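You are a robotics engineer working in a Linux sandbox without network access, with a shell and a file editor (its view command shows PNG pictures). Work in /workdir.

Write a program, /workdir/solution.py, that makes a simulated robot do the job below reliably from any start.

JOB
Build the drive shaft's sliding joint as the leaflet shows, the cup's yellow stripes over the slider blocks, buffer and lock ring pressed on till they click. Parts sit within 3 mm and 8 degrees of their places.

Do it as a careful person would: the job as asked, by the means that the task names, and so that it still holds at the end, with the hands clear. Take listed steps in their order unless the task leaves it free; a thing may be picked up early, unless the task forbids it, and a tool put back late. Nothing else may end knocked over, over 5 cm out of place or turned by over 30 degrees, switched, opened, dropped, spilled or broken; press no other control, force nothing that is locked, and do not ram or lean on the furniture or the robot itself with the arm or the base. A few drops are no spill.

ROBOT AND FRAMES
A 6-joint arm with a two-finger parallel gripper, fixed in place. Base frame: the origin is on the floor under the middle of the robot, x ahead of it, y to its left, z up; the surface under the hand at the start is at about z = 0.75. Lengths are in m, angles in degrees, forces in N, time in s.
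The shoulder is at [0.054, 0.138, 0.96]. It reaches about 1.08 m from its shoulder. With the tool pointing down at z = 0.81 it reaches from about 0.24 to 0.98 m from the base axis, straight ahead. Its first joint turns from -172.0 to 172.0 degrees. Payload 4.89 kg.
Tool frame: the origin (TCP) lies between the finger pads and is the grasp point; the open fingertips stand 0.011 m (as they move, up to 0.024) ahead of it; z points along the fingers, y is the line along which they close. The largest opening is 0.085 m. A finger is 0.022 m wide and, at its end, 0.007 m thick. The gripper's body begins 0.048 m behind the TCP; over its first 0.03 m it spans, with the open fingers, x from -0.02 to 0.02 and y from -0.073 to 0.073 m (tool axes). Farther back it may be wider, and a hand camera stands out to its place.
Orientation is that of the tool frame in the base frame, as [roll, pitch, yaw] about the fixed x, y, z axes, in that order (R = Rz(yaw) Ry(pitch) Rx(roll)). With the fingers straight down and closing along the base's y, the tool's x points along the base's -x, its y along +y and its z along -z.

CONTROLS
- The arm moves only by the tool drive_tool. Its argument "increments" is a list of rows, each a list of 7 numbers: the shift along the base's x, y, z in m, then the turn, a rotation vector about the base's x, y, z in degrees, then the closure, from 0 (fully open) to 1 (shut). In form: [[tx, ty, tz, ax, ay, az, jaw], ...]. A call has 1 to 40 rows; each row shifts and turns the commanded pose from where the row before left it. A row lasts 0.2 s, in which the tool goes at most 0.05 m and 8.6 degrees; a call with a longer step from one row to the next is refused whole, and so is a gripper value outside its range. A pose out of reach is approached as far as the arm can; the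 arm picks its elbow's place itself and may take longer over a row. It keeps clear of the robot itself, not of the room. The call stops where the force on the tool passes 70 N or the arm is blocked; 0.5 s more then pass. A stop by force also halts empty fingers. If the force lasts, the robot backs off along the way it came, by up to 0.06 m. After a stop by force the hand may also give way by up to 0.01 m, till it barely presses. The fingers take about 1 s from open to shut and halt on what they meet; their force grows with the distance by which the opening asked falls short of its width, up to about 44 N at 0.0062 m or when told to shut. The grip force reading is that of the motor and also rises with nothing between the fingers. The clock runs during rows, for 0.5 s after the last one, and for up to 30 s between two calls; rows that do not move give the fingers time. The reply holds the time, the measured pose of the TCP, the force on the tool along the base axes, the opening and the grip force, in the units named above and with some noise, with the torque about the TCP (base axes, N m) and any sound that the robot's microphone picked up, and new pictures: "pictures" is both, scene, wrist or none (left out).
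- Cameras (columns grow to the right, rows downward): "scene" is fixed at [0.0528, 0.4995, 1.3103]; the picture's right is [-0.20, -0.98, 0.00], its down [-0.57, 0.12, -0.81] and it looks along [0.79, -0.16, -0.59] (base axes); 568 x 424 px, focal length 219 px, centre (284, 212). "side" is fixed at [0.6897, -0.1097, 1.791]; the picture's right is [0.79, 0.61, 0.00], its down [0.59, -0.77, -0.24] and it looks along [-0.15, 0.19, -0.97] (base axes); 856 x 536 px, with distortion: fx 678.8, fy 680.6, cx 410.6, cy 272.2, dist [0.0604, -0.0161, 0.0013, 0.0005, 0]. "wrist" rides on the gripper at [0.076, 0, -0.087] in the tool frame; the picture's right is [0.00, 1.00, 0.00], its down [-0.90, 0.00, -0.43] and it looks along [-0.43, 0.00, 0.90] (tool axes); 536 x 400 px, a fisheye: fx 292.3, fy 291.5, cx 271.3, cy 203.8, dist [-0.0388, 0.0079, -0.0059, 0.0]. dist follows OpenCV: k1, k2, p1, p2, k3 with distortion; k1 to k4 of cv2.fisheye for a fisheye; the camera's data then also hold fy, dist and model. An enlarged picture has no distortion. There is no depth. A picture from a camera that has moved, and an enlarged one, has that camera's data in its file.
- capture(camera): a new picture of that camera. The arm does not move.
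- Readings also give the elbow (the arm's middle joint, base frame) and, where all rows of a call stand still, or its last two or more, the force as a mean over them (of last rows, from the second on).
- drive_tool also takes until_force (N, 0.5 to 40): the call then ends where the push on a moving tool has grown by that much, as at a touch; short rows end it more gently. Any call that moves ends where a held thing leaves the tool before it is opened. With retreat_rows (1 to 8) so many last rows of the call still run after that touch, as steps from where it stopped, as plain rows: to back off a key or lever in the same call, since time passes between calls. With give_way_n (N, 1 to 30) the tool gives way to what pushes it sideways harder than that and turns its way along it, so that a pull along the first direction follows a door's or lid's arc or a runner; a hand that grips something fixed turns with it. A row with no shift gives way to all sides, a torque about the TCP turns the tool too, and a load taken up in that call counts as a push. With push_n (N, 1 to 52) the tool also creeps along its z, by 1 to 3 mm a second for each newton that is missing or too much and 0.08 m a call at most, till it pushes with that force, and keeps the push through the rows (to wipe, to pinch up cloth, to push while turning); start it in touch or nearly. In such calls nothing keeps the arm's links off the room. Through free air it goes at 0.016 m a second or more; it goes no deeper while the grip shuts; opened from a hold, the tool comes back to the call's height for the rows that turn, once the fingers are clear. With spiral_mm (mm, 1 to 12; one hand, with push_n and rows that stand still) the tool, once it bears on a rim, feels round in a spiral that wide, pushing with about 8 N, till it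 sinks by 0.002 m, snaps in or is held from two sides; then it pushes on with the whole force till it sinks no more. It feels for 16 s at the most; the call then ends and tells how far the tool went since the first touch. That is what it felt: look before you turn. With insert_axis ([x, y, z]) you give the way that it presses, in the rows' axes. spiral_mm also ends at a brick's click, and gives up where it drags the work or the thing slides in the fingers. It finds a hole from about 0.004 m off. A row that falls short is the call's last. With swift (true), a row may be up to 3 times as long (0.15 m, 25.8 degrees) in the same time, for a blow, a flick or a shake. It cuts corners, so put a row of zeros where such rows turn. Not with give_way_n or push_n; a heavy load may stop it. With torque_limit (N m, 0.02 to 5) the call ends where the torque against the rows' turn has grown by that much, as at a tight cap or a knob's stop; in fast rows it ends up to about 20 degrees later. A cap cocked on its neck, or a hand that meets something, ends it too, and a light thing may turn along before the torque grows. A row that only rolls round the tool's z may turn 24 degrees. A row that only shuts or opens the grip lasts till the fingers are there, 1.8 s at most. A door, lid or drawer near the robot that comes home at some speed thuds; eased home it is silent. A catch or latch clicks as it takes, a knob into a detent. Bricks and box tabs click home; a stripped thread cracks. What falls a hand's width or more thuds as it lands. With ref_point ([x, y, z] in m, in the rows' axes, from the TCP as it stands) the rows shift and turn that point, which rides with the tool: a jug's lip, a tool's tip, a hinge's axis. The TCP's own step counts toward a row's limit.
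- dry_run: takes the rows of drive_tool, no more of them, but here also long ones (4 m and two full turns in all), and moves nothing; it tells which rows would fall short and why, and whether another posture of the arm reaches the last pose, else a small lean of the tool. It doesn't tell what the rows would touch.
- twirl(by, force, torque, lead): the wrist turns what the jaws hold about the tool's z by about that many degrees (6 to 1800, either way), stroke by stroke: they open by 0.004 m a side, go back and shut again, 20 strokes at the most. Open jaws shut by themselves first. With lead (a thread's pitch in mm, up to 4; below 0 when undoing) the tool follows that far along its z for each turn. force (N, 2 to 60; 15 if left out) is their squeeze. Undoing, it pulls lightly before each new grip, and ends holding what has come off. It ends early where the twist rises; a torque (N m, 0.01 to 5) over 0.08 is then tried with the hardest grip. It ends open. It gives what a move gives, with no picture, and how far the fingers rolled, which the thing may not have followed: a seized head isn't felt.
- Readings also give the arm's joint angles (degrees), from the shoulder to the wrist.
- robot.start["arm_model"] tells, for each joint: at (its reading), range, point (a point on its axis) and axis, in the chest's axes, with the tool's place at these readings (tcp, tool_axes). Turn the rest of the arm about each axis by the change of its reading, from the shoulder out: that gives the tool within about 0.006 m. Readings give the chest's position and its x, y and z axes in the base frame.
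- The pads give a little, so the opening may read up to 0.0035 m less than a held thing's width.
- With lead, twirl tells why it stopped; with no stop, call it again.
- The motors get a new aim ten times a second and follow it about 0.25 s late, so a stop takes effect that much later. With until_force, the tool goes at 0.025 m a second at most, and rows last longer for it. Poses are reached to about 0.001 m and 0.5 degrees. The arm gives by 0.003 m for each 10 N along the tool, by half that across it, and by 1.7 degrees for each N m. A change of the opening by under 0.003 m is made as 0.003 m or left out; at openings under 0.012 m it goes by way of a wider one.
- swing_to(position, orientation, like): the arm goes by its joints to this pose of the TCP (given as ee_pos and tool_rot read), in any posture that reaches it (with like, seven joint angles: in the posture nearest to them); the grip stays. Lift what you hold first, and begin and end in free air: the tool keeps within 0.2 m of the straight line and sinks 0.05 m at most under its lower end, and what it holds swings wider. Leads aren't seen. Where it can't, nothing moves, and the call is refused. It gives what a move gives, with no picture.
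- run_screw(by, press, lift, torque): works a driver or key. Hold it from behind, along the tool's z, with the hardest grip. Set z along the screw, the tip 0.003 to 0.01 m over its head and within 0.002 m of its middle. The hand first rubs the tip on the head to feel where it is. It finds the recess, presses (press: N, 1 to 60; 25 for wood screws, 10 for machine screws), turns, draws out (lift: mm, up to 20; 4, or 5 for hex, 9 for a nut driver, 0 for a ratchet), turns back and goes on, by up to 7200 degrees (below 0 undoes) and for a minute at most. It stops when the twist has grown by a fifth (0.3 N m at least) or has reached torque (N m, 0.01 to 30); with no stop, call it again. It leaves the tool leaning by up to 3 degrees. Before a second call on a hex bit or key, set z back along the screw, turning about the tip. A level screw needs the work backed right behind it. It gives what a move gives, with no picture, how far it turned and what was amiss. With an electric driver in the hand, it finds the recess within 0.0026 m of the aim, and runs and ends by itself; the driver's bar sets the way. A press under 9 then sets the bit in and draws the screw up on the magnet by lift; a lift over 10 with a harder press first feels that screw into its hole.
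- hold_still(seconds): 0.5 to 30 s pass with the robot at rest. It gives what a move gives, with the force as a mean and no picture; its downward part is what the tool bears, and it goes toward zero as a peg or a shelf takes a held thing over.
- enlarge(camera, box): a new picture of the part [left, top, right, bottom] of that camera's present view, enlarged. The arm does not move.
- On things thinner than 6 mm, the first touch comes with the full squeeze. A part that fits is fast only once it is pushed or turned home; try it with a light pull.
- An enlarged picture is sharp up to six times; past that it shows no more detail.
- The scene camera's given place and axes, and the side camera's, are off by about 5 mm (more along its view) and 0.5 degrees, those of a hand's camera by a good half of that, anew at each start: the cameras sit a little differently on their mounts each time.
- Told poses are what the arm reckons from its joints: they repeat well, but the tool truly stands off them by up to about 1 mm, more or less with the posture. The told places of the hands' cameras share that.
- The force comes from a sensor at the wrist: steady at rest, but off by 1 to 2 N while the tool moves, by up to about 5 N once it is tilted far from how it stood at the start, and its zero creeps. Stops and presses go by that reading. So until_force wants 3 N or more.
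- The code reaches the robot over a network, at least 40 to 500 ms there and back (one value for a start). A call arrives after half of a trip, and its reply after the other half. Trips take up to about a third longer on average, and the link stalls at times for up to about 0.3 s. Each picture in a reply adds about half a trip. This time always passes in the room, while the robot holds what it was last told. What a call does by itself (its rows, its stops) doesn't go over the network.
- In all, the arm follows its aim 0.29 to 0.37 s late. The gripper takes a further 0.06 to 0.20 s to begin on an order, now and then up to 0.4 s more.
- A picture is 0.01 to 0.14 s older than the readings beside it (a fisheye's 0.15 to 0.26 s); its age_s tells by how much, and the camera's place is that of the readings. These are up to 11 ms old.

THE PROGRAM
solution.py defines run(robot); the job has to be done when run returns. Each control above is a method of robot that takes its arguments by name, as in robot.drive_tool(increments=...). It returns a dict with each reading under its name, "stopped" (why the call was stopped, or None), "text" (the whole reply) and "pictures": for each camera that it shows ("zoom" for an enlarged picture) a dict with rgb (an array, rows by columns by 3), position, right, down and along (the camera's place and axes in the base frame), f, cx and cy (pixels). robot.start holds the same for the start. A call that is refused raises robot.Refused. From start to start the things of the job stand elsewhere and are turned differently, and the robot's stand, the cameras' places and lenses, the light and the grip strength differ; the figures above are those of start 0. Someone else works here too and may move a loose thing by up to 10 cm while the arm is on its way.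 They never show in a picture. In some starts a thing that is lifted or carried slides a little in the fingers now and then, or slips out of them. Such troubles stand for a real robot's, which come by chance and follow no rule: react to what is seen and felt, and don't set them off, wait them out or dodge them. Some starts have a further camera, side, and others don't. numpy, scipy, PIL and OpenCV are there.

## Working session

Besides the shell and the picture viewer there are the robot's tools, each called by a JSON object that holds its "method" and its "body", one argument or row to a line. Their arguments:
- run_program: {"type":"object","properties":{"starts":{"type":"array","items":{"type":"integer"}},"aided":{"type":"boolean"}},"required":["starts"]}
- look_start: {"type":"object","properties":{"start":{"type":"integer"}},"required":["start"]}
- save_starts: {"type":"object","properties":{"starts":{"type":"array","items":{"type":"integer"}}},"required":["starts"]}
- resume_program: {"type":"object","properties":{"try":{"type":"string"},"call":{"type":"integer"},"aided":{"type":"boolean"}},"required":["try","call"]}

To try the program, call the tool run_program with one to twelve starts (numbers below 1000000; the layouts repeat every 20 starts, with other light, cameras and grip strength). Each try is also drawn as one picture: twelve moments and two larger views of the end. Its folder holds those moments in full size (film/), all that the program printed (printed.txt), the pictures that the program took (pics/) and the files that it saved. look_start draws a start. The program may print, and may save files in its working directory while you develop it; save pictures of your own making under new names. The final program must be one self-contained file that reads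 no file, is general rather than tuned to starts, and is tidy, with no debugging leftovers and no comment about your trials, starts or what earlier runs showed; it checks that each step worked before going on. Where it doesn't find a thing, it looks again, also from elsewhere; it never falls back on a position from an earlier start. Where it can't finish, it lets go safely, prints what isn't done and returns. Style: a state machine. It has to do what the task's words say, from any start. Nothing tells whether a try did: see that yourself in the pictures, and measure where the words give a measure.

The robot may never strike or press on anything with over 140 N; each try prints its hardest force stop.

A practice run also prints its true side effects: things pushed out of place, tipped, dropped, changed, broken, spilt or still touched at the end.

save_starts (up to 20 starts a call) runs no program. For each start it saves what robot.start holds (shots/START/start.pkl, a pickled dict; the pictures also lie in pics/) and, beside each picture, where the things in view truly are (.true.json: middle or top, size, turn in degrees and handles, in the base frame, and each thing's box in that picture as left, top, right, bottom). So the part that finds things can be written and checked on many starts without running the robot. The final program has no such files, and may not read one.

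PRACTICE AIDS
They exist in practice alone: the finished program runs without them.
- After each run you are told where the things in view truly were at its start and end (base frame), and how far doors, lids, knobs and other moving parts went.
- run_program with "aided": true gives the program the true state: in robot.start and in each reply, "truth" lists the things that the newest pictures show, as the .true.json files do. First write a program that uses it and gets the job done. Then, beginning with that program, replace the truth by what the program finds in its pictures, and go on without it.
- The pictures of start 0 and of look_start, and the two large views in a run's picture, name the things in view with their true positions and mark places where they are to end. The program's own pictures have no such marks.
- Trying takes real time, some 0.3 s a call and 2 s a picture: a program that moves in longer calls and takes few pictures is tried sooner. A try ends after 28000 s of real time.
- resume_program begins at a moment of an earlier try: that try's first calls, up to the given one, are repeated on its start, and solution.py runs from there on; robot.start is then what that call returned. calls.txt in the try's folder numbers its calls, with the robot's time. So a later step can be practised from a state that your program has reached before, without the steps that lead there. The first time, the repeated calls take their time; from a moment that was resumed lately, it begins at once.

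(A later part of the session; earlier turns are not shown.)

```bash
cd /workdir && ls && wc -l src/*.py && cat build.sh && cat src/a_core.py
```

```text
__pycache__
build.sh
dev
keep
pics
runs
shots
solution.py
src
start0
  294 src/a_core.py
  372 src/b_vision.py
  108 src/c_find.py
  297 src/d_parts.py
  790 src/e_job.py
 1861 total
#!/bin/bash
cd /workdir
if [ "$1" = final ]; then cat src/*.py > solution.py; else cat src/*.py dev/dbg.py $1 > solution.py; fi
python3 -m py_compile solution.py && python3 -m pyflakes solution.py 2>/dev/null | grep -v redefin
true
"""Builds the drive shaft's sliding joint as its leaflet shows.

Order: boot, cross pin, two slider blocks, buffer, cup, band, bearing, lock ring.
The hand camera is calibrated on the fixture. Every part is found by its colour, measured by
fitting its edges, measured again in the hand, fitted by feel, and checked in a picture.
Lengths are in metres and angles in radians unless a name says otherwise.
"""
import functools
import itertools
import math

import cv2
import numpy as np
from scipy.ndimage import maximum_filter1d
from scipy.spatial.transform import Rotation

MM = 1e-3
DEG = math.pi / 180
EX, EY, EZ = np.eye(3)

# The hand, in the tool frame.
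TOOL_DOWN = np.diag([-1.0, 1.0, -1.0])
CAMERA_AT = np.array([76.5, 0.0, -86.6]) * MM
CAMERA_AXES = np.array([[0, 1, 0], [-0.9023, 0, -0.4311], [-0.4311, 0, 0.9023]]).T
FULL_OPENING = 85 * MM
PAD_HALF_WIDTH = 11 * MM
FINGER_THICKNESS = 7 * MM


class Setback(Exception):
    """A step did not go as planned; it may be tried again."""


class Impasse(Exception):
    """The job cannot be finished."""


# ---------------------------------------------------------------- geometry

def turn(vector):
    return cv2.Rodrigues(np.asarray(vector, float))[0]


def turn_vector(matrix):
    return Rotation.from_matrix(matrix).as_rotvec()


def unit(vector):
    return vector / (np.linalg.norm(vector, axis=-1, keepdims=True) + 1e-12)


def wrap(angle, period=2 * math.pi):
    return (angle + period / 2) % period - period / 2


def heading(vector):
    return math.atan2(vector[1], vector[0])


def level(angle):
    """The horizontal unit vector with this heading."""
    return np.array([math.cos(angle), math.sin(angle), 0.0])


def angle_between(a, b):
    return math.atan2(np.linalg.norm(np.cross(a, b)), np.dot(a, b))


def align(a, b):
    """The least rotation that takes direction a to direction b."""
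    return turn(unit(np.cross(a, b)) * angle_between(a, b))


class Pose:
    """A place p and axes R."""

    def __init__(self, p=(0, 0, 0), R=None):
        self.p = np.array(p, float)
        self.R = np.eye(3) if R is None else np.array(R, float)

    def __matmul__(self, other):
        return Pose(self.out(other.p), self.R @ other.R)

    def inverse(self):
        return Pose(-self.p @ self.R, self.R.T)

    def out(self, points):
        return np.asarray(points) @ self.R.T + self.p

    def into(self, points):
        return (np.asarray(points) - self.p) @ self.R

    def shifted(self, by):
        return Pose(self.p + by, self.R)

    def turned(self, vector, about=None):
        about = self.p if about is None else about
        return Pose(about + turn(vector) @ (self.p - about), turn(vector) @ self.R)


def hand_axes(yaw, pitch=0.0):
    """Fingers down, the camera looking towards yaw; pitch swings the fingers that way."""
    return turn(EZ * yaw) @ turn(-EY * pitch) @ TOOL_DOWN


def hand_yaw(axes):
    return heading(np.cross(axes[:, 1], EZ))


def hand_pitch(axes):
    return math.atan2(-axes[2, 0], -axes[2, 2])


def tip_reach(opening):
    """How far the fingertips stand ahead of the TCP."""
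    return MM * np.interp(opening / MM, [0, 10, 20, 28, 42, 52, 60, 70, 85],
                          [24.0, 24.4, 24.1, 23.6, 22.3, 20.6, 18.9, 16.3, 11.0])


# ---------------------------------------------------------------- the arm

class Arm:
    """Moves the tool and keeps track of its commanded and its measured pose."""

    def __init__(self, robot):
        self.robot = robot
        self.jaw = 0.0
        self.clicks = 0
        self._read(robot.start)
        self.aim = Pose(self.pose.p, self.pose.R)
        model = robot.start["arm_model"]
        points = np.array(model["point"]) + robot.start["chest position"]
        self.pivot = points[0]
        self.side_offset = np.dot(points[5] - points[0], model["axis"][1])
        self.hand_length = points[5][2] - self.pose.p[2]
        self.wrist_length = np.linalg.norm(points[6][:2] - points[5][:2])
        self.stretch = sum(np.linalg.norm(np.cross(points[k + 1] - points[k], model["axis"][1]))
                           for k in (2, 3))

    def _read(self, reply):
        self.reply = reply
        axes = Rotation.from_euler("xyz", reply["tool_rot"], degrees=True).as_matrix()
        self.pose = Pose(reply["ee_pos"], axes)
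        self.force = np.array(reply.get("mean force", reply["ft_force"]))
        self.opening = reply["gripper_width"]
        heard = reply["text"].partition("heard:")[2].partition("\n")[0]
        self.clicks += "snap" in heard or "click" in heard

    @property
    def asked(self):
        """The opening that the fingers were last told to take."""
        return FULL_OPENING * (1 - self.jaw)

    @property
    def gripping(self):
        return self.opening > 3 * MM and self.reply["gripper_force"] > 1.5

    def _base_turn(self, wrist):
        offset = wrist[:2] - self.pivot[:2]
        return heading(offset) - math.asin(min(1, self.side_offset / np.linalg.norm(offset)))

    def _wrist_yaw(self, pose):
        """The hand's yaw, unwrapped so that it lies within the last joint's range."""
        base = self._wrist(pose)[0]
        return base + wrap(hand_yaw(pose.R) - base)

    def _wrist(self, pose):
        """The heading of the arm's plane, and the middles of the wrist's outer and inner joint."""
        outer = pose.p - self.hand_length * pose.R[:, 2]
        base = self._base_turn(outer)
        return base, outer, outer - self.wrist_length * unit(np.cross(pose.R[:, 2], level(base + math.pi / 2)))

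    def wrist_points(self, pose):
        """Points under the wrist and the end of the forearm."""
        base, outer, inner = self._wrist(pose)
        joints = np.array([outer, inner, inner - self.side_offset * level(base + math.pi / 2)])
        return (joints[:, None] + 60 * MM * np.array([EX, -EX, EY, -EY, -EZ / 2]) - 30 * MM * EZ).reshape(-1, 3)

    def reach_margin(self, pose):
        """By how much the arm could stretch beyond this pose; below zero it is out of reach."""
        base, outer, inner = self._wrist(pose)
        if angle_between(outer - inner, -pose.R[:, 0]) > 160 * DEG:
            return -1.0
        span = math.hypot(np.dot(inner - self.pivot, level(base)), inner[2] - self.pivot[2])
        return min(self.stretch - 10 * MM - span, span - 0.09)

    def outward(self, point):
        """The heading from the arm's foot to a point."""
        return heading(point - self.pivot)

    def handy(self, point):
        """The nearest point at which the hand can lean any way."""
        distance = np.linalg.norm((point - self.pivot)[:2])
        return point + level(self.outward(point)) * (np.clip(distance, 0.42, 0.62) - distance)

    def within_reach(self, pose):
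        """The pose, moved towards or away from the arm's foot as far as it needs to be."""
        way = level(self.outward(pose.p)) * (-1 if np.linalg.norm((pose.p - self.pivot)[:2]) > 0.55 else 1)
        for shift in np.arange(0, 0.35, 0.01):
            if self.reach_margin(pose.shifted(way * shift)) > 0:
                return pose.shifted(way * shift)
        return pose

    def drive(self, poses, settle=0, **options):
        """One row for each pose. Tells whether the call was stopped."""
        rows, last = [], self.aim
        for pose in poses:
            rows.append([*(pose.p - last.p), *(turn_vector(pose.R @ last.R.T) / DEG), self.jaw])
            last = pose
        rows += [[0.0] * 6 + [self.jaw]] * settle
        rows = np.array(rows, float).tolist()
        for first in range(0, len(rows), 40):
            self._read(self.robot.drive_tool(increments=rows[first:first + 40], **options))
            if self.reply["stopped"]:
                kept = np.allclose(last.R, self.aim.R, atol=1e-6)
                self.aim = Pose(self.pose.p, last.R if kept else self.pose.R)
                return True
        self.aim = last
        return False

    def line(self, start, goal, step=40 * MM, swing=8 * DEG):
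        """Poses from start to goal, turning the way that the last joint allows."""
        yaw0, yaw1 = self._wrist_yaw(start), self._wrist_yaw(goal)
        lean0 = turn(-EZ * yaw0) @ start.R
        lean = turn_vector(turn(-EZ * yaw1) @ goal.R @ lean0.T)
        count = max(1, math.ceil(np.linalg.norm(goal.p - start.p) / step - 1e-6),
                    math.ceil(math.hypot(yaw1 - yaw0, np.linalg.norm(lean)) / swing))
        return [Pose(start.p + t * (goal.p - start.p),
                     turn(EZ * (yaw0 + t * (yaw1 - yaw0))) @ turn(t * lean) @ lean0)
                for t in np.arange(1, count + 1) / count]

    def move(self, *goals, step=40 * MM):
        """A move through free air, with a short dwell at each corner."""
        way = [self.aim]
        for goal in goals:
            way += self.line(way[-1], goal, step) + [goal]
        self.follow(way[1:], step)

    def follow(self, way, step):
        """Goes through free air along poses of which each is turned but little from the last."""
        poses = [self.aim]
        for pose in way:
            count = max(1, math.ceil(np.linalg.norm(pose.p - poses[-1].p) / step - 1e-6))
            poses += [Pose(place, pose.R) for place in np.linspace(poses[-1].p, pose.p, count + 1)[1:]]
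        if self.drive(poses[1:], settle=3):
            raise Setback("the arm was stopped: " + self.reply["stopped"])
        if np.linalg.norm(turn_vector(self.pose.R @ self.aim.R.T)) > 1.0 * DEG:
            self.aim = Pose(self.aim.p, self.pose.R)
        if np.abs(self.pose.p - self.aim.p).max() > 1.5 * MM:
            self.aim = Pose(self.pose.p, self.aim.R)

    def place(self, goal, point=np.zeros(3)):
        """A short move that brings a point of the tool frame as near to its goal as the arm can."""
        self.move(goal, step=20 * MM)
        for _ in range(3):
            error = (goal.out(point) - self.pose.out(point)) / MM
            steps = np.where(np.abs(error) > 0.56, np.round(error), 0) * MM
            if not steps.any():
                break
            self.shift(steps)

    def trim(self, point, goal, way):
        """Brings a point under the tool to its goal, along one way more closely than steps of 1 mm would.

        What whole millimetres leave over is made up by leaning the tool half a degree.
        """
        for _ in range(6):
            lever = self.pose.R @ point
            error = goal - self.pose.p - lever
            if abs(np.dot(error, way)) < 0.25 * MM and np.abs(error).max() < 0.65 * MM:
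                break
            whole = np.round(error / MM) * MM
            lean = np.cross(lever, way) * np.dot(error - whole, way) / np.dot(lever, lever)
            self.drive([self.aim.shifted(whole).turned(np.round(2 * lean / DEG) * DEG / 2)], settle=3)

    def shift(self, by, step=20 * MM):
        """A straight move, also in touch with things. Tells whether it was stopped."""
        return self.drive(self.line(self.aim, self.aim.shifted(by), step), settle=3)

    def feel(self, by, force, step=2 * MM):
        """A straight move that ends at a touch. Tells whether it touched."""
        return self.drive(self.line(self.aim, self.aim.shifted(by), step), until_force=force)

    def grip(self, opening):
        """Drives the fingers to this opening, also where a soft part's giving way halts them."""
        self.jaw = float(np.clip(1 - opening / FULL_OPENING, 0, 1))
        if self.drive([], settle=3):
            self.drive([], settle=3)

    def rest(self):
        """Stands still; gives the mean force."""
        self._read(self.robot.hold_still(seconds=0.5))
        return self.force
```

```bash
cd /workdir && cat src/b_vision.py
```

```text
# ---------------------------------------------------------------- pictures

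EDGE_WAYS, EDGE_BORDER = 12, 110


class View:
    """A picture with its camera: pinhole, or fisheye for the hand camera's whole view."""

    def __init__(self, picture, tool=None, mount=np.zeros(6)):
        self.rgb = picture["rgb"]
        self.size = np.array(self.rgb.shape[1::-1])
        self.focal = np.array([picture["f"], picture.get("fy") or picture["f"]])
        self.centre = np.array([picture["cx"], picture["cy"]])
        self.fisheye = picture["dist"] if picture.get("model") == "fisheye" else None
        axes = np.stack([picture["right"], picture["down"], picture["along"]], 1)
        self.told = Pose(picture["position"], Rotation.from_matrix(axes).as_matrix())
        self.tool = None
        if tool is not None:
            self.tool = Pose(tool.p, self.told.R @ Rotation.from_matrix(CAMERA_AXES.T).as_matrix())
            self.told.p = self.tool.out(CAMERA_AT)
        self.remount(mount)
        self.tone = cv2.GaussianBlur(16 * np.sqrt(self.rgb.astype(np.float32) + 4), (0, 0), 0.9)

    def remount(self, mount):
        self.camera = self.told @ Pose(mount[:3], turn(mount[3:]))

    def project(self, points):
        local = self.camera.into(points)
        if self.fisheye is None:
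            return self.centre + self.focal * local[..., :2] / np.maximum(local[..., 2:], 1e-3)
        radius = np.linalg.norm(local[..., :2], axis=-1, keepdims=True) + 1e-9
        angle = np.minimum(np.arctan2(radius, local[..., 2:]), 1.4)
        bent = angle * (1 + sum(k * angle ** (2 * n + 2) for n, k in enumerate(self.fisheye)))
        return self.centre + self.focal * local[..., :2] / radius * bent

    def shows(self, pixels, margin=3):
        return np.all((pixels > margin) & (pixels < self.size - 1 - margin), axis=-1)

    def sample(self, image, pixels):
        pixels = np.asarray(pixels, np.float32) - 0.5
        return cv2.remap(image, pixels[..., 0], pixels[..., 1], cv2.INTER_LINEAR,
                         borderMode=cv2.BORDER_REPLICATE)

    def pixel_size(self, point):
        return self.camera.into(point)[2] / self.focal[0]

    def edge_maps(self):
        """For each direction, how clear an edge crosses it: at half size, with an empty border."""
        dy, dx = np.gradient(cv2.GaussianBlur(self.tone, (0, 0), 1.3), axis=(0, 1))
        total = (dx * dx + dy * dy).sum(2) + 1e-6
        maps = []
        for angle in np.arange(EDGE_WAYS) * math.pi / EDGE_WAYS:
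            across = ((dx * math.cos(angle) + dy * math.sin(angle)) ** 2).sum(2)
            clear = (across / total) ** 3 * np.sqrt(across) / (np.sqrt(across) + 2.5)
            maps.append(np.pad(cv2.resize(clear, None, fx=0.5, fy=0.5, interpolation=cv2.INTER_AREA), EDGE_BORDER))
        return maps


class Eye:
    """The hand camera, with the error of its mount once that is known."""

    def __init__(self, arm):
        self.arm = arm
        self.mount = np.zeros(6)
        self.lens = arm.robot.start["pictures"]["wrist"]

    def whole(self):
        picture = self.arm.robot.capture(camera="wrist")["pictures"]["wrist"]
        return View(picture, self.arm.pose, self.mount)

    def zoom(self, point, span):
        """An enlarged picture that covers about span around the point."""
        axes = self.arm.pose.R @ CAMERA_AXES
        lens = dict(self.lens, right=axes[:, 0], down=axes[:, 1], along=axes[:, 2])
        view = View(lens, self.arm.pose, self.mount)
        half = max(42, span / 2 / np.linalg.norm(point - view.camera.p) * view.focal[0])
        half = min(half, view.size[1] / 2 - 1)
        middle = np.clip(view.project(point), half, view.size - half)
        box = [int(k) for k in (*(middle - half), *(middle + half))]
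        picture = self.arm.robot.enlarge(camera="wrist", box=box)["pictures"]["zoom"]
        return View(picture, self.arm.pose, self.mount)


def viewpoint(target, yaw, pitch, distance, above=0.0):
    """The tool pose that shows target at this distance, that angle above the picture's middle."""
    axes = hand_axes(yaw, pitch)
    sight = axes @ CAMERA_AXES @ [0, -math.sin(above), math.cos(above)]
    return Pose(target - distance * sight - axes @ CAMERA_AT, axes)


# ---------------------------------------------------------------- shapes

def curve(function, count, first=0.0, last=2 * math.pi):
    """Points along a parametric curve, with their tangents: an array [count, 2, 3]."""
    t = first + (last - first) * (np.arange(count) + 0.5) / count
    points = function(t)
    return np.stack([points, unit(function(t + 1e-4) - points)], 1)


def circle(radius, z):
    count = int(np.clip(radius / MM * 4, 28, 64))
    return curve(lambda a: np.stack([radius * np.cos(a), radius * np.sin(a), z + 0 * a], 1), count)


def segment(a, b, count=10):
    a, b = np.array(a, float), np.array(b, float)
    return curve(lambda t: a + t[:, None] * (b - a), count, 0.06, 0.94)


class Round:
    """A turned part, z along its axis. Outlines and rims are (radius, z) in millimetres.

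    flanks: the stretches of its outside, by number, whose silhouettes make good edges.
    """
    sides = np.arange(0, 360, 15) * DEG

    def __init__(self, outside, bore, rims, flanks=()):
        self.outside = np.array(outside, float) * MM
        self.bore = np.array(bore or [(-1, 0)], float) * MM
        self.rims = np.concatenate([circle(r * MM, z * MM) for r, z in rims])
        self.flanks = [self.outside[k:k + 2] for k in flanks]
        self.corners = np.concatenate([circle(r, z)[::2, 0] for r, z in self.outside])
        self.radius = self.outside[:, 0].max()
        self.bottom, self.top = self.outside[0, 1], self.outside[-1, 1]
        self.middle = EZ * (self.bottom + self.top) / 2
        self.span = math.hypot(2 * self.radius, self.top - self.bottom)

    def contains(self, points):
        r, z = np.hypot(points[..., 0], points[..., 1]), points[..., 2]
        skin = 0.05 * MM
        return ((z > self.bottom + skin) & (z < self.top - skin)
                & (r < np.interp(z, self.outside[:, 1], self.outside[:, 0]) - skin)
                & (r > np.interp(z, self.bore[:, 1], self.bore[:, 0]) + skin))

    def edges(self, eye):
        found = [self.rims]
        for (r0, z0), (r1, z1) in self.flanks:
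            cosine = (r0 + (r1 - r0) * (eye[2] - z0) / (z1 - z0)) / (math.hypot(eye[0], eye[1]) + 1e-9)
            for sign in (-1, 1) if abs(cosine) < 0.95 else ():
                side = level(heading(eye) + sign * math.acos(cosine))
                count = int(np.clip((z1 - z0) / MM / 1.5, 4, 20))
                found.append(segment(r0 * side + EZ * z0, r1 * side + EZ * z1, count))
        return np.concatenate(found)


class Oval:
    """A soft round part as fingers that close along its y narrow it."""

    def __init__(self, shape, narrowing):
        self.shape, self.middle, self.span = shape, shape.middle, shape.span
        self.scale = np.array([1.0, narrowing, 1.0])

    def contains(self, points):
        return self.shape.contains(points / self.scale)

    def edges(self, eye):
        return self.shape.edges(eye / self.scale) * self.scale


class Block:
    """A slider block about its middle, z along its bore."""
    half, depth, bevel, bore = 8.35 * MM, 3.9 * MM, 1.4 * MM, 5.25 * MM
    middle, span, bottom, top = np.zeros(3), 26 * MM, -depth, depth
    sides = np.arange(0, 360, 90) * DEG

    def __init__(self):
        found = [circle(self.bore, z) for z in (-self.depth, self.depth)]
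        flat = self.half - self.bevel
        for angle in self.sides:
            side = Pose(R=turn(EZ * angle))
            for sign in (-1, 1):
                found.append(segment(*side.out([[self.half, -flat, sign * self.depth],
                                                [self.half, flat, sign * self.depth]]), 12))
                found.append(segment(*side.out([[self.half, sign * flat, -self.depth],
                                                [self.half, sign * flat, self.depth]]), 5))
        self.lines = np.concatenate(found)
        self.corners = self.lines[:, 0]

    def contains(self, points):
        x, y, z = np.abs(np.moveaxis(points, -1, 0)) + 0.05 * MM
        return ((np.maximum(x, y) < self.half) & (x + y < 2 * self.half - self.bevel)
                & (z < self.depth) & (np.hypot(x, y) > self.bore + 0.15 * MM))

    def edges(self, eye):
        return self.lines


class Plate:
    """The fixture's red plate, by the edges that stand out against the bench."""
    half = np.array([45.0, 62.0]) * MM
    height = 7 * MM
    middle, span = np.zeros(3), 155 * MM

    def contains(self, points):
        x, y, z = np.abs(points[..., 0]), np.abs(points[..., 1]), points[..., 2]
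        return (x < 26 * MM) & (y < 32 * MM) & (z < 38 * MM)

    def edges(self, eye):
        found = []
        for across, along in ((0, 1), (1, 0)):
            for sign in (-1, 1):
                ends = np.zeros((2, 3))
                ends[:, across] = sign * (self.half[across] - 0.1 * MM)
                ends[:, along] = -self.half[along], self.half[along]
                ends[:, 2] = 1.0 * MM if sign * eye[across] > self.half[across] else self.height - 0.2 * MM
                found.append(segment(*ends, 18))
        return np.concatenate(found)


class Fingers:
    """The two fingers in the tool frame, as far as they hide things."""

    def __init__(self, opening):
        self.opening = opening

    def contains(self, points):
        x, y, z = np.abs(points[..., 0]), np.abs(points[..., 1]), points[..., 2]
        return ((x < PAD_HALF_WIDTH + 0.7 * MM) & (y > self.opening / 2 - 0.3 * MM)
                & (y < self.opening / 2 + 16 * MM) & (z < tip_reach(self.opening) + 0.7 * MM))


HOLE_HEIGHT, HOLE_RADIUS, SHAFT_RADIUS, SPIGOT_TOP = 121 * MM, 5.2 * MM, 12 * MM, 140 * MM


class Shaft(Round):
    """The shaft in the fixture's frame, with the mouths of its cross hole."""

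    def __init__(self):
        super().__init__([(18, 51), (18, 55), (12, 55.1), (12, 131), (10, 133), (5, 133.01),
                          (5, 139), (4, 140)], None, [(4, 140), (5, 139), (10, 133), (12, 131)])
        self.middle, self.span = EZ * 130 * MM, 36 * MM
        for sign in (-1, 1):
            def mouth(a):
                x = HOLE_RADIUS * np.cos(a)
                return np.stack([x, sign * np.sqrt(SHAFT_RADIUS ** 2 - x ** 2),
                                 HOLE_HEIGHT + HOLE_RADIUS * np.sin(a)], 1)
            self.rims = np.concatenate([self.rims, curve(mouth, 24)])


PLATE, SHAFT, BLOCK = Plate(), Shaft(), Block()
BOOT = Round([(16.3, 0), (16.3, 8.9), (20.4, 11.9), (18.5, 16.2), (25.3, 20.6), (21.9, 26), (29.3, 30.6),
              (26.5, 35.3), (29.7, 37.6), (29.7, 40.4), (27.9, 40.5), (27.6, 49.4)],
             [(12.7, 0), (12.7, 8), (23.2, 40.5), (26.5, 40.6), (26.7, 49.4)],
             [(27.8, 49.4), (29.7, 40.4), (23.2, 40.5), (12.7, 0), (16.3, 0)], [0, 1, 2, 3, 4, 5, 6, 10])
PIN = Round([(4, -20), (5, -19), (5, 19), (4, 20)], None, [(4, -20), (5, -19), (5, 19), (4, 20)], [1])
BUFFER = Round([(9.9, 0), (9.9, 10.3), (8.4, 11.8)], [(5, 0), (5, 7), (-1, 7.01)],
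               [(5, 0), (9.9, 0), (9.9, 10.3), (8.4, 11.8)], [0])
CUP = Round([(26, 0), (26, 51), (23, 54), (13, 54.01), (13, 57), (10, 57.01), (10, 69), (8, 69.5),
             (8, 78.8), (6.8, 80)], None,
            [(26, 0), (26, 51), (23, 54), (13, 57), (10, 69), (8, 78.8), (6.8, 80)], [0, 5])
BAND = Round([(30.5, 0), (30.5, 8.7)], [(29.3, 0), (29.3, 8.7)], [(30.5, 8.7), (29.3, 8.7)])
BEARING = Round([(21, 0), (21, 12)], [(10.2, 0), (10.2, 11.4), (10.8, 12)],
                [(21, 11.7), (18.85, 12), (13.1, 12), (10.8, 12)])
RING = Round([(14, 0), (14, 4)], [(8.2, 0), (8.2, 3.4), (8.8, 4)], [(13.85, 4), (8.8, 4), (14, 0)])


# ---------------------------------------------------------------- edge fitting

def visible_edges(view, shape, pose, screens=()):
    """The shape's edge samples that neither it nor the screens, (shape, pose) pairs, hide."""
    edges = shape.edges(pose.into(view.camera.p))
    points = pose.out(edges[:, 0])
    steps = np.concatenate([np.arange(0.3, 12, 0.4), np.arange(12, 110, 1.2)]) * MM
    rays = points[:, None] + unit(view.camera.p - points)[:, None] * steps[:, None]
    shown = view.shows(view.project(points))
    for screen, where in [(shape, pose), *screens]:
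        shown &= ~screen.contains(where.into(rays)).any(1)
    return edges[shown]


def outline(view, edges, pose):
    """Where the edge samples lie in the picture, and their normals there."""
    pixels = view.project(pose.out(edges[:, 0]))
    along = unit(view.project(pose.out(edges[:, 0] + 1e-4 * edges[:, 1])) - pixels)
    return pixels, along[:, ::-1] * [-1, 1]


def find_edges(view, pixels, normals, reach):
    """The picture's edge next to each sample, within reach pixels, and how clear it is (0 to 1)."""
    offsets = np.arange(-reach - 1, reach + 1.01, 0.5)
    across = pixels[:, None] + normals[:, None] * offsets[:, None]
    along = normals[:, None, ::-1] * [-1, 1]
    profile = sum(view.sample(view.tone, across + k * along) for k in (-3, -1, 1, 3)) / 4
    slope, offsets = np.linalg.norm(profile[:, 2:] - profile[:, :-2], axis=2), offsets[2:-2]
    before, here, after = slope[:, :-2], slope[:, 1:-1], slope[:, 2:]
    merit = np.sqrt(here) * (here >= before) * (here > after) * np.exp(-(offsets / reach) ** 2)
    pick = np.arange(len(pixels)), merit.argmax(1)
    a, b, c = before[pick], here[pick], after[pick]
    clarity = np.clip((b - 2.5) / 5, 0, 1) * (merit[pick] > 0)
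    offset = offsets[pick[1]] + 0.25 * (a - c) / np.minimum(a - 2 * b + c, -1e-6)
    return pixels + normals * np.where(clarity > 0, offset, 0)[:, None], clarity


def adjust(scene, count, reaches):
    """Fits count unknowns, each a priori 0 +- 1, to the edges in pictures.

    scene(x) lists (view, shape, pose, screens). Gives x and, for each entry, the share of its
    edge samples that lie on an edge of the picture.
    """
    x = np.zeros(count)
    for reach in reaches:
        targets = []
        for view, shape, pose, screens in scene(x):
            edges = visible_edges(view, shape, pose, screens)
            if len(edges) < 8:
                targets.append(None)
                continue
            pixels, normals = outline(view, edges, pose)
            targets.append((edges[:, 0], normals, *find_edges(view, pixels, normals, reach)))
        if not any(targets):
            return x, [0.0] * len(targets)

        def misses(values):
            return [((view.project(pose.out(target[0])) - target[2]) * target[1]).sum(1)
                    for (view, _, pose, _), target in zip(scene(values), targets) if target]

        trust = np.concatenate([t[3] * min(1.0, 40 / len(t[3])) for t in targets if t])
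        miss = np.concatenate(misses(x))
        slopes = np.stack([np.concatenate(misses(x + 1e-3 * e)) - miss for e in np.eye(count)], 1) / 1e-3
        change = np.zeros(count)
        for _ in range(6):
            weight = trust / (1 + ((miss + slopes @ change) / max(0.7, reach / 4)) ** 2)
            change = -np.linalg.solve(slopes.T @ (slopes * weight[:, None]) + np.eye(count),
                                      slopes.T @ (weight * miss) + x)
        x = x + change
    left = iter(misses(x))
    return x, [float(np.mean((np.abs(next(left)) < 1.5) & (t[3] > 0.2))) if t else 0.0 for t in targets]


def best_shift(view, shape, pose, screens, reach):
    """Slides the outline over the picture. Gives the best overlap and its shift in pixels."""
    edges = visible_edges(view, shape, pose, screens)
    if len(edges) < 8:
        return 0.0, np.zeros(2)
    pixels, normals = outline(view, edges[::1 + len(edges) // 130], pose)
    reach = int(min(reach / 2, EDGE_BORDER))
    ways = np.round(np.arctan2(normals[:, 1], normals[:, 0]) / math.pi * EDGE_WAYS).astype(int) % EDGE_WAYS
    corners = (pixels / 2).astype(int) + EDGE_BORDER - reach
    size = 2 * reach + 1
    score = sum(view.edge_maps[way][row:row + size, column:column + size]
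                for way, (column, row) in zip(ways, corners)) / len(ways)
    return float(score.max()), 2.0 * (np.array(np.unravel_index(score.argmax(), score.shape))[::-1] - reach)


def fit_pose(views, shape, guesses, spread, axes=np.eye(3), search=0.0, screens=()):
    """The pose that best explains the views, and the share of edges that it explains.

    spread says how far the guesses may be off: three shifts along the axes, three turns about
    them. With search, the outline is first slid that far over the first view.
    """
    spread = np.asarray(spread, float)
    view, ranked = views[0], []
    for guess in guesses:
        score = 0.0
        if search:
            middle = guess.out(shape.middle)
            score, shift = best_shift(view, shape, guess, screens, search / view.pixel_size(middle))
            ways = axes * spread[:3]
            effect = (view.project(middle + 1e-3 * ways.T) - view.project(middle)).T / 1e-3
            guess = guess.shifted(ways @ np.linalg.pinv(effect) @ shift)
        ranked.append((score, guess))
    results = []
    for _, guess in sorted(ranked, key=lambda pair: -pair[0])[:3]:
        def moved(x):
            change = x * spread
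            return guess.turned(axes @ change[3:], guess.out(shape.middle)).shifted(axes @ change[:3])
        x, shares = adjust(lambda x: [(v, shape, moved(x), screens) for v in views], 6, (7, 5, 3, 2, 2))
        results.append((moved(x), float(np.mean(shares))))
    return max(results, key=lambda result: result[1])
```

```bash
cd /workdir && cat src/c_find.py
```

```text
# ---------------------------------------------------------------- finding things by colour

def ramp(value, low, high):
    return np.clip((value - low) / (high - low), 0, 1)


def tint(rgb, usable):
    """Redness, blueness and brightness of each pixel, as logarithms, against the bench near it."""
    red, green, blue = np.moveaxis(np.log(cv2.GaussianBlur(rgb.astype(np.float32), (0, 0), 0.7) + 4), -1, 0)
    colour = np.dstack([red - green, blue - green, (red + green + blue) / 3])
    greenish = usable & (colour[..., 0] < -0.02) & (colour[..., 1] < -0.05) & (colour[..., 2] > 3.8)
    usual = np.median(colour[greenish if greenish.any() else usable], 0)
    bench = usual
    for tolerance in (0.09, 0.06, 0.05):
        off = (colour - bench) / [tolerance, 1.3 * tolerance, 7 * tolerance]
        weight = (usable & (np.linalg.norm(off, axis=2) < 1)).astype(np.float32)[..., None]
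        sums = cv2.GaussianBlur(np.dstack([colour * weight, weight]), (0, 0), 14)
        bench = (sums[..., :3] + 1e-3 * usual) / (sums[..., 3:] + 1e-3)
    return np.moveaxis(colour - bench, -1, 0).astype(np.float32)


def colour_maps(rgb, usable):
    """How much each pixel looks like each material, from 0 to 1."""
    red, blue, light = tint(rgb, usable)
    dark = ramp(-light, 0.6, 0.9)
    thing = np.maximum(ramp(np.hypot(red, 0.7 * blue), 0.05, 0.11), dark)
    ripple = np.abs(light - cv2.GaussianBlur(light, (0, 0), 2.0))
    maps = {
        "seen": 1.0,
        "bench": 1 - thing,
        "red": ramp(red, 0.3, 0.45) * ramp(blue, -0.15, -0.02),
        "orange": ramp(red, 0.35, 0.5) * ramp(-blue, -0.1, 0.0),
        "brass": np.maximum(ramp(red - blue, 0.15, 0.4), 0.6 * thing) * ramp(-red, -0.6, -0.45),
        "blue": ramp(blue - red, 0.08, 0.2) * ramp(blue, 0.1, 0.2),
        "black": dark,
        "steel": ramp(red, 0.05, 0.11) * ramp(blue - red, -0.3, -0.17) * ramp(light, -0.7, -0.45),
        "thin": cv2.dilate(ramp(ripple, 0.02, 0.08), np.ones((2, 2))),
    }
    return {name: (values * usable).astype(np.float32) for name, values in maps.items()}


class Mark:
    """A patch of one material that gives a thing away: a disc, a ring or a bar.

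    Sizes are in millimetres; the material has to end within gap of the patch.
    """

    def __init__(self, material, height, width, hole=0, length=0, gap=4):
        self.material, self.height, self.width = material, height * MM, width * MM
        self.hole, self.length, self.gap = hole * MM, length * MM, gap * MM

    def stencils(self, cell):
        """For each heading: the patch, its surroundings and the bench farther out."""
        count = int((math.hypot(self.width, self.length) / 2 + 26 * MM) / cell)
        y, x = np.mgrid[-count:count + 1, -count:count + 1] * cell
        for angle in np.arange(0, 180, 15 if self.length else 180) * DEG:
            if self.length:
                along = np.abs(x * math.cos(angle) + y * math.sin(angle)) - self.length / 2
                across = np.abs(y * math.cos(angle) - x * math.sin(angle)) - self.width / 2
                beyond = np.maximum(along, across)
            else:
                beyond = np.hypot(x, y) - self.width / 2
                if self.hole:
                    beyond = np.maximum(beyond, self.hole / 2 - np.hypot(x, y))
            zones = beyond <= 0, np.abs(beyond - self.gap - 2.5 * MM) < 2.5 * MM, np.abs(beyond - 22 * MM) < 3 * MM
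            yield angle, [(zone / zone.sum()).astype(np.float32) for zone in zones]


class Overview:
    """A whole picture of the bench, in which things are spotted by their marks."""
    cell = 2 * MM

    def __init__(self, view):
        self.view = view
        rows, columns = np.mgrid[:view.size[1], :view.size[0]]
        usable = np.ones(rows.shape, bool)
        if view.tool:
            corners = [[PAD_HALF_WIDTH, side * FULL_OPENING / 2, tip_reach(FULL_OPENING)] for side in (-1, 1)]
            (left, top), (right, _) = view.project(view.tool.out(corners))
            between = (columns > left + 14) & (columns < right - 14) & (rows < 0.9 * view.size[1])
            lit = np.hypot(columns - view.centre[0], rows - view.centre[1]) < 280
            usable = lit & (between | (rows < top - 8))
        self.maps = colour_maps(view.rgb, usable)

    def read(self, material, pixels):
        columns, rows = np.moveaxis(np.clip(pixels, 0, self.view.size - 1).astype(int), -1, 0)
        return self.maps[material][rows, columns] * self.view.shows(pixels, 1)

    def spot(self, mark, table, centre, reach, count=4):
        """The likeliest places of the mark within reach of centre: (score, place, heading)."""
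        steps = np.arange(-reach, reach, self.cell)
        grid = np.dstack([*np.meshgrid(centre[0] + steps, centre[1] + steps),
                          np.full((len(steps),) * 2, table + mark.height)])
        pixels = self.view.project(grid)
        image, bench = self.read(mark.material, pixels), self.read("bench", pixels)
        scores, angles = [], []
        for angle, (patch, around, far) in mark.stencils(self.cell):
            scores.append(cv2.filter2D(image, -1, patch) * (1 - cv2.filter2D(image, -1, around)) ** 2
                          * cv2.filter2D(bench, -1, far))
            angles.append(angle)
        score, best = np.max(scores, 0), np.argmax(scores, 0)
        found = []
        while len(found) < count and score.max() > 0.08:
            row, column = np.unravel_index(score.argmax(), score.shape)
            found.append((float(score.max()), grid[row, column], angles[best[row, column]]))
            cv2.circle(score, (int(column), int(row)), int(max(16 * MM, 0.6 * mark.width) / self.cell), 0, -1)
        return found
```

```bash
cd /workdir && cat src/d_parts.py
```

```text
# ---------------------------------------------------------------- the parts and the bench

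TIP_CLEARANCE, FINGER_ROOM = 0.6 * MM, 10 * MM
HOLDER_RADIUS, HOLDER_HEIGHT = 26 * MM, 12.5 * MM
LEVELS = np.array([0, 10, 20, 35, 50, 65, 80, 100, 130, 160, 200, 240, 270]) * MM


class Grasp(Pose):
    """A tool pose on a part that is this wide there, and the hand's pitch at which it would be set down.

    A detour is a grasp that only serves to carry the part to where there is more room.
    """

    def __init__(self, p, axes, width, release_pitch, detour=False):
        super().__init__(p, axes)
        self.width, self.release_pitch, self.detour = width, release_pitch, detour


def plain_grasp(point, yaw, pitch, width, tips, detour=False):
    """The grasp above point with the fingertips' lowest corners at height tips."""
    axes = hand_axes(yaw, pitch)
    along = np.clip(pitch / (35 * DEG) * PAD_HALF_WIDTH, -9 * MM, 9 * MM)
    height = tips + (PAD_HALF_WIDTH - abs(along)) * abs(math.sin(pitch))
    return Grasp([point[0], point[1], height] - axes @ [along, 0, tip_reach(width)], axes, width, pitch, detour)


def lying(angle):
    """Axes with z level, pointing along this heading, and y up."""
    return np.stack([level(angle + math.pi / 2), EZ, level(angle)], 1)


class Part:
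    """A round part that stands on the bench as it will sit on the shaft. Sizes in millimetres.

    tips: how far above its foot the fingertips grip it. stand: the height of its holder, if any.
    falls: the tilts at which it may lie after a fall. waist: where along its axis it is then gripped.
    proof: the share of its edges that have to show in a picture; more where the assembly looks alike.
    """
    attitude = 0.0

    def __init__(self, name, shape, mark, width, tips, squeeze=10, stand=0, pitches=(0, 18, 32),
                 soft=False, falls=(14,), waist=0, proof=0.55, proof_on_shaft=0.0):
        self.name, self.shape, self.mark, self.soft = name, shape, mark, soft
        self.proof, self.proof_on_shaft = proof, max(proof, proof_on_shaft)
        self.width, self.tips, self.squeeze = width * MM, tips * MM, squeeze * MM
        self.stand, self.waist = stand * MM, waist * MM
        self.pitches, self.falls = np.array(pitches) * DEG, np.array(falls) * DEG
        self.pose = self.last_place = self.holder = None
        self.fallen, self.steady = False, True

    @property
    def middle(self):
        return self.pose.out(self.shape.middle)

    @property
    def corners(self):
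        return self.pose.out(self.shape.corners)

    @property
    def askew(self):
        """How far it is tilted from the attitude in which it is taken to be fitted."""
        return abs(angle_between(self.pose.R[:, 2], EZ) - self.attitude)

    def resting(self, place, floor, tilt):
        """Its poses with this tilt, its middle over place, on a floor at that height."""
        if math.sin(tilt) > 0.01:
            angles = np.arange(0, 180 if tilt == self.attitude else 360, 4)
        else:
            angles = [0] if isinstance(self.shape, Round) else np.arange(0, 90, 6)
        poses = []
        for angle in angles:
            axes = turn(EZ * angle * DEG) @ turn(EY * tilt)
            height = floor - (self.shape.corners @ axes[2]).min()
            poses.append(Pose([*(place - axes @ self.shape.middle)[:2], height], axes))
        return poses

    def seen(self, view, pose):
        self.pose = pose

    def yaws(self):
        return np.arange(0, 360, 10) * DEG

    def grasps(self):
        """The grasps from which it can be fitted or, if it leans or has fallen over, put right."""
        axis = self.pose.R[:, 2]
        if self.askew > 50 * DEG:
            return self.righting_grasps([heading(-axis)] if self.askew < 120 * DEG else self.shape.sides)
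        point, yaws = self.pose.p, self.yaws()
        if self.askew > 6 * DEG:
            point, yaws = point + 7 * MM * level(heading(axis)), heading(axis) + np.array([0, math.pi])
        return [plain_grasp(point, yaw, pitch, self.width, point[2] + self.tips)
                for pitch in self.pitches for yaw in yaws]

    def righting_grasps(self, undersides):
        """Grasps after which a swing of the hand brings the side that has this heading down.

        The fingers go as deep as they can while they stay off the bench before and after the swing.
        """
        swing = min(self.askew, 90 * DEG)
        waist, grasps = self.pose.out(EZ * self.waist), []
        pitches = np.array([30 * DEG, 30 * DEG - swing])
        for underside in undersides:
            downs = np.array([-EZ, level(underside) * math.sin(swing) - EZ * math.cos(swing)])
            rooms = ((self.corners - waist) @ downs.T).max(0) - TIP_CLEARANCE
            for yaw, (first, second) in [(underside, pitches), (underside + math.pi, pitches[::-1])]:
                sines, cosines = np.sin([first, second]), np.cos([first, second])
                depths = np.minimum(12 * MM * cosines, rooms - PAD_HALF_WIDTH * np.abs(sines))
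                along, deep = np.linalg.solve(np.stack([sines, cosines], 1), depths)
                axes = hand_axes(yaw, first)
                place = waist + axes @ [along, 0, deep - tip_reach(self.width)]
                grasps.append(Grasp(place, axes, self.width, second))
        return grasps

    def detours(self):
        """Grasps from any side on which the fingers find a hold, its ends included."""
        axis, waist = self.pose.R[:, 2], self.pose.out(EZ * self.waist)
        length = self.shape.top - self.shape.bottom
        if abs(axis[2]) > 0.99:
            holds = [(waist, heading(self.pose.R[:, 0]) + angle, self.width) for angle in self.shape.sides]
        else:
            holds = [(waist, heading(axis) + angle, self.width) for angle in (0, math.pi)]
        if abs(axis[2]) < 0.1 and length + FINGER_ROOM < FULL_OPENING:
            holds += [(self.middle, heading(axis) + angle, length) for angle in (-math.pi / 2, math.pi / 2)]
        tips = max(self.corners[:, 2].min() + TIP_CLEARANCE, waist[2] - 8 * MM)
        return [plain_grasp(point, yaw, pitch * DEG, width, tips, detour=True)
                for point, yaw, width in holds for pitch in (0, 18, 32)]

    def centred(self, tool, axes):
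        """Its pose in the tool frame, with these axes, once the fingers have shut and centred it."""
        held = tool.inverse() @ Pose(self.pose.p, axes)
        held.p[1] -= held.out(self.shape.middle)[1]
        return held

    def in_fingers(self, tool):
        return self.centred(tool, turn(EZ * hand_yaw(tool.R)))

    def gripped_shape(self, opening):
        return Oval(self.shape, min(1.0, opening / self.width)) if self.soft else self.shape


class Cup(Part):
    """The cup; its x axis runs through the yellow stripes."""

    @staticmethod
    def stripe(view, pose):
        """The angle about the cup's axis at which a stripe shows, or None."""
        angles = np.arange(0, 360, 0.5) * DEG
        normals = np.stack([np.cos(angles), np.sin(angles), 0 * angles], 1)
        points = normals[:, None] * CUP.radius + np.linspace(20, 38, 8)[:, None] * MM * EZ
        facing = (unit(pose.into(view.camera.p) - points) * normals[:, None]).sum(2) > 0.08
        red, green, blue = np.moveaxis(view.sample(view.rgb, view.project(pose.out(points))) + 1.0, -1, 0)
        yellow = (np.minimum(red, 1.2 * green) - blue) / (red + green + blue + 30) > 0.17
        striped = (yellow & facing).mean(1) > 0.6
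        return np.angle(np.exp(2j * angles[striped]).sum()) / 2 if striped.sum() > 14 else None

    def seen(self, view, pose):
        angle = self.stripe(view, pose)
        if angle is None:
            angle = heading(pose.into(view.camera.p)) + math.pi / 2
        self.pose = pose @ Pose(R=turn(EZ * angle))

    def yaws(self):
        return heading(self.pose.R[:, 0]) + (np.arange(-20, 21, 10) + [[0], [180]]).ravel() * DEG

    def in_fingers(self, tool):
        return self.centred(tool, self.pose.R)


class Lying(Part):
    """A part that is gripped with its axis level, sticking out ahead of the fingers' middle."""
    attitude = math.pi / 2

    def __init__(self, *details, ahead, **more):
        super().__init__(*details, **more)
        self.ahead = ahead * MM

    def grasps(self):
        if self.askew > 50 * DEG:
            return self.righting_grasps(heading(self.pose.R[:, 0]) + self.shape.sides)
        grasps = []
        for way in (self.pose.R[:, 2], -self.pose.R[:, 2]):
            end = self.pose.p - way * max(0.0, self.ahead - 8 * MM)
            tips = end[2] - self.width / 2 + self.tips
            grasps.append(plain_grasp(self.pose.p - way * self.ahead, heading(way), 0, self.width, tips))
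        return grasps

    def in_fingers(self, tool):
        return self.centred(tool, tool.R @ TOOL_DOWN.T @ lying(0))


@functools.lru_cache(maxsize=32)
def hand_points(opening):
    """Points on the outside of the fingers, the gripper and the camera, in the tool frame."""
    tip, half, points = tip_reach(opening), opening / 2, []
    for z, x, y in [(tip, 11, half), (tip, 11, half + 7 * MM), (tip - 12 * MM, 11, half + 9 * MM),
                    (tip - 20 * MM, 14, half + 16 * MM), (tip - 40 * MM, 20, half + 26 * MM),
                    (tip - 55 * MM, 20, min(half + 48 * MM, 73 * MM))]:
        points += [[along, side * y, z] for along in np.linspace(-x, x, 5) * MM for side in (-1, 1)]
    for z, radius, x in [(-70, 26, 76), (-95, 30, 76), *((z, 46, 0) for z in range(-78, -230, -25))]:
        points += [(radius * level(angle) + [x, 0, z]) * MM for angle in np.arange(0, 360, 20) * DEG]
    return np.array(points)


class Bench:
    """A map of how high things stand on the bench."""
    cell, reach = 3 * MM, 0.66

    def __init__(self, fixture, parts):
        self.fixture, self.parts, self.table = fixture, parts, fixture.p[2]
        self.corner = fixture.p[:2] - self.reach
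        steps = np.arange(0, 2 * self.reach, self.cell)
        self.grid = np.dstack([*np.meshgrid(*(self.corner[:, None] + steps)), np.full((len(steps),) * 2, self.table)])
        self.others = np.zeros(self.grid.shape[:2], np.float32)
        self.from_edge = np.ones_like(self.others)

    def carve(self, overviews):
        """A place is free from the height at which some picture shows bare bench behind it."""
        def shown(material, points):
            return np.max([o.read(material, o.view.project(points)) for o in overviews], 0) > 0.6

        self.others[:] = 0
        taken = shown("seen", self.grid)
        for low, high in zip(LEVELS, LEVELS[1:]):
            taken[taken] = ~shown("bench", self.grid[taken] + EZ * low)
            self.others[taken] = high
        local = np.abs(self.fixture.into(self.grid))
        self.others[(local[..., :2] < PLATE.half + 8 * MM).all(2)] = 0
        self.others[(local[..., :2] < PLATE.half).all(2)] = 13 * MM
        self.others[(local[..., :2] < [40 * MM, 34 * MM]).all(2)] = 42 * MM

        bare = cv2.morphologyEx(shown("bench", self.grid).astype(np.uint8), cv2.MORPH_OPEN, np.ones((9, 9)))
        top = max(cv2.findContours(bare, cv2.RETR_EXTERNAL, cv2.CHAIN_APPROX_SIMPLE)[0], key=cv2.contourArea)
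        self.from_edge = self.room(cv2.fillConvexPoly(0 * bare, cv2.convexHull(top), 1))
        self.others[(self.from_edge == 0) & (self.distance(np.zeros(2)) > 0.5)] = 0.5

    def room(self, free):
        """How far it is from each cell to the nearest that is not free."""
        return cv2.distanceTransform(free.astype(np.uint8), cv2.DIST_L2, 5) * self.cell

    def distance(self, point):
        return np.linalg.norm(self.grid[..., :2] - point[:2], axis=2)

    def at(self, values, points):
        cells = np.clip(np.round((points[..., :2] - self.corner) / self.cell), 0, len(values) - 1).astype(int)
        return values[cells[..., 1], cells[..., 0]]

    def account_for(self, part):
        """Takes a part that has been recognised, and its holder, out of the other things."""
        reach = 0.6 * part.shape.span + 6 * MM
        if not part.fallen and part.corners[:, 2].min() > self.table + 6 * MM:
            part.holder, reach = part.middle, 40 * MM
        self.others[(self.distance(part.middle) < reach) & (self.distance(self.fixture.p) > 60 * MM)] = 0

    def heights(self, without=None):
        """The map with all known things on it, but for one part and the holder that it lies in."""
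        heights = np.maximum(self.others, self.relief(self.fixture.out(SHAFT.corners)))
        for part in self.parts:
            if part.holder is not None and (part is not without or part.fallen):
                heights = np.maximum(heights, HOLDER_HEIGHT * (self.distance(part.holder) < HOLDER_RADIUS))
            if part.pose is not None and part is not without:
                heights = np.maximum(heights, self.relief(part.corners))
        return heights.astype(np.float32)

    def relief(self, corners):
        """The map of one thing, as a stack of slices."""
        heights = np.zeros_like(self.others)
        cells = np.round((corners[:, :2] - self.corner) / self.cell).astype(np.int32)
        slices = np.linspace(corners[:, 2].min(), corners[:, 2].max(), 8)
        for low, high in zip(slices, slices[1:]):
            cv2.fillConvexPoly(heights, cv2.convexHull(cells[corners[:, 2] >= low]), high - self.table)
        return heights

    def widen(self, heights, margin):
        size = 2 * round(margin / self.cell) + 1
        wide = cv2.dilate(heights, cv2.getStructuringElement(cv2.MORPH_ELLIPSE, (size, size)))
        return wide + margin * (wide > 0)

    def depths(self, heights, points):
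        """How far each point reaches down into the things on the map."""
        return self.table + self.at(heights, points) - points[:, 2]

    def clash(self, heights, points):
        return float(np.clip(self.depths(heights, points), 0, 20 * MM).sum())

    def bare_around(self, part, place, radius):
        return not self.heights(without=part)[self.distance(place) < radius].any()

    def free_spots(self, near, radius, shunned):
        """Places with the bench bare for this radius, away from its edge and tall things, the nearest first."""
        heights = self.heights()
        free = (self.room(heights == 0) > radius) & (self.room(heights < 30 * MM) > 90 * MM) & (self.from_edge > 0.16)
        for place in shunned:
            free &= self.distance(place) > 50 * MM
        spots = self.grid[::8, ::8][free[::8, ::8]]
        return spots[np.argsort(np.linalg.norm((spots - near)[:, :2], axis=1))]
```

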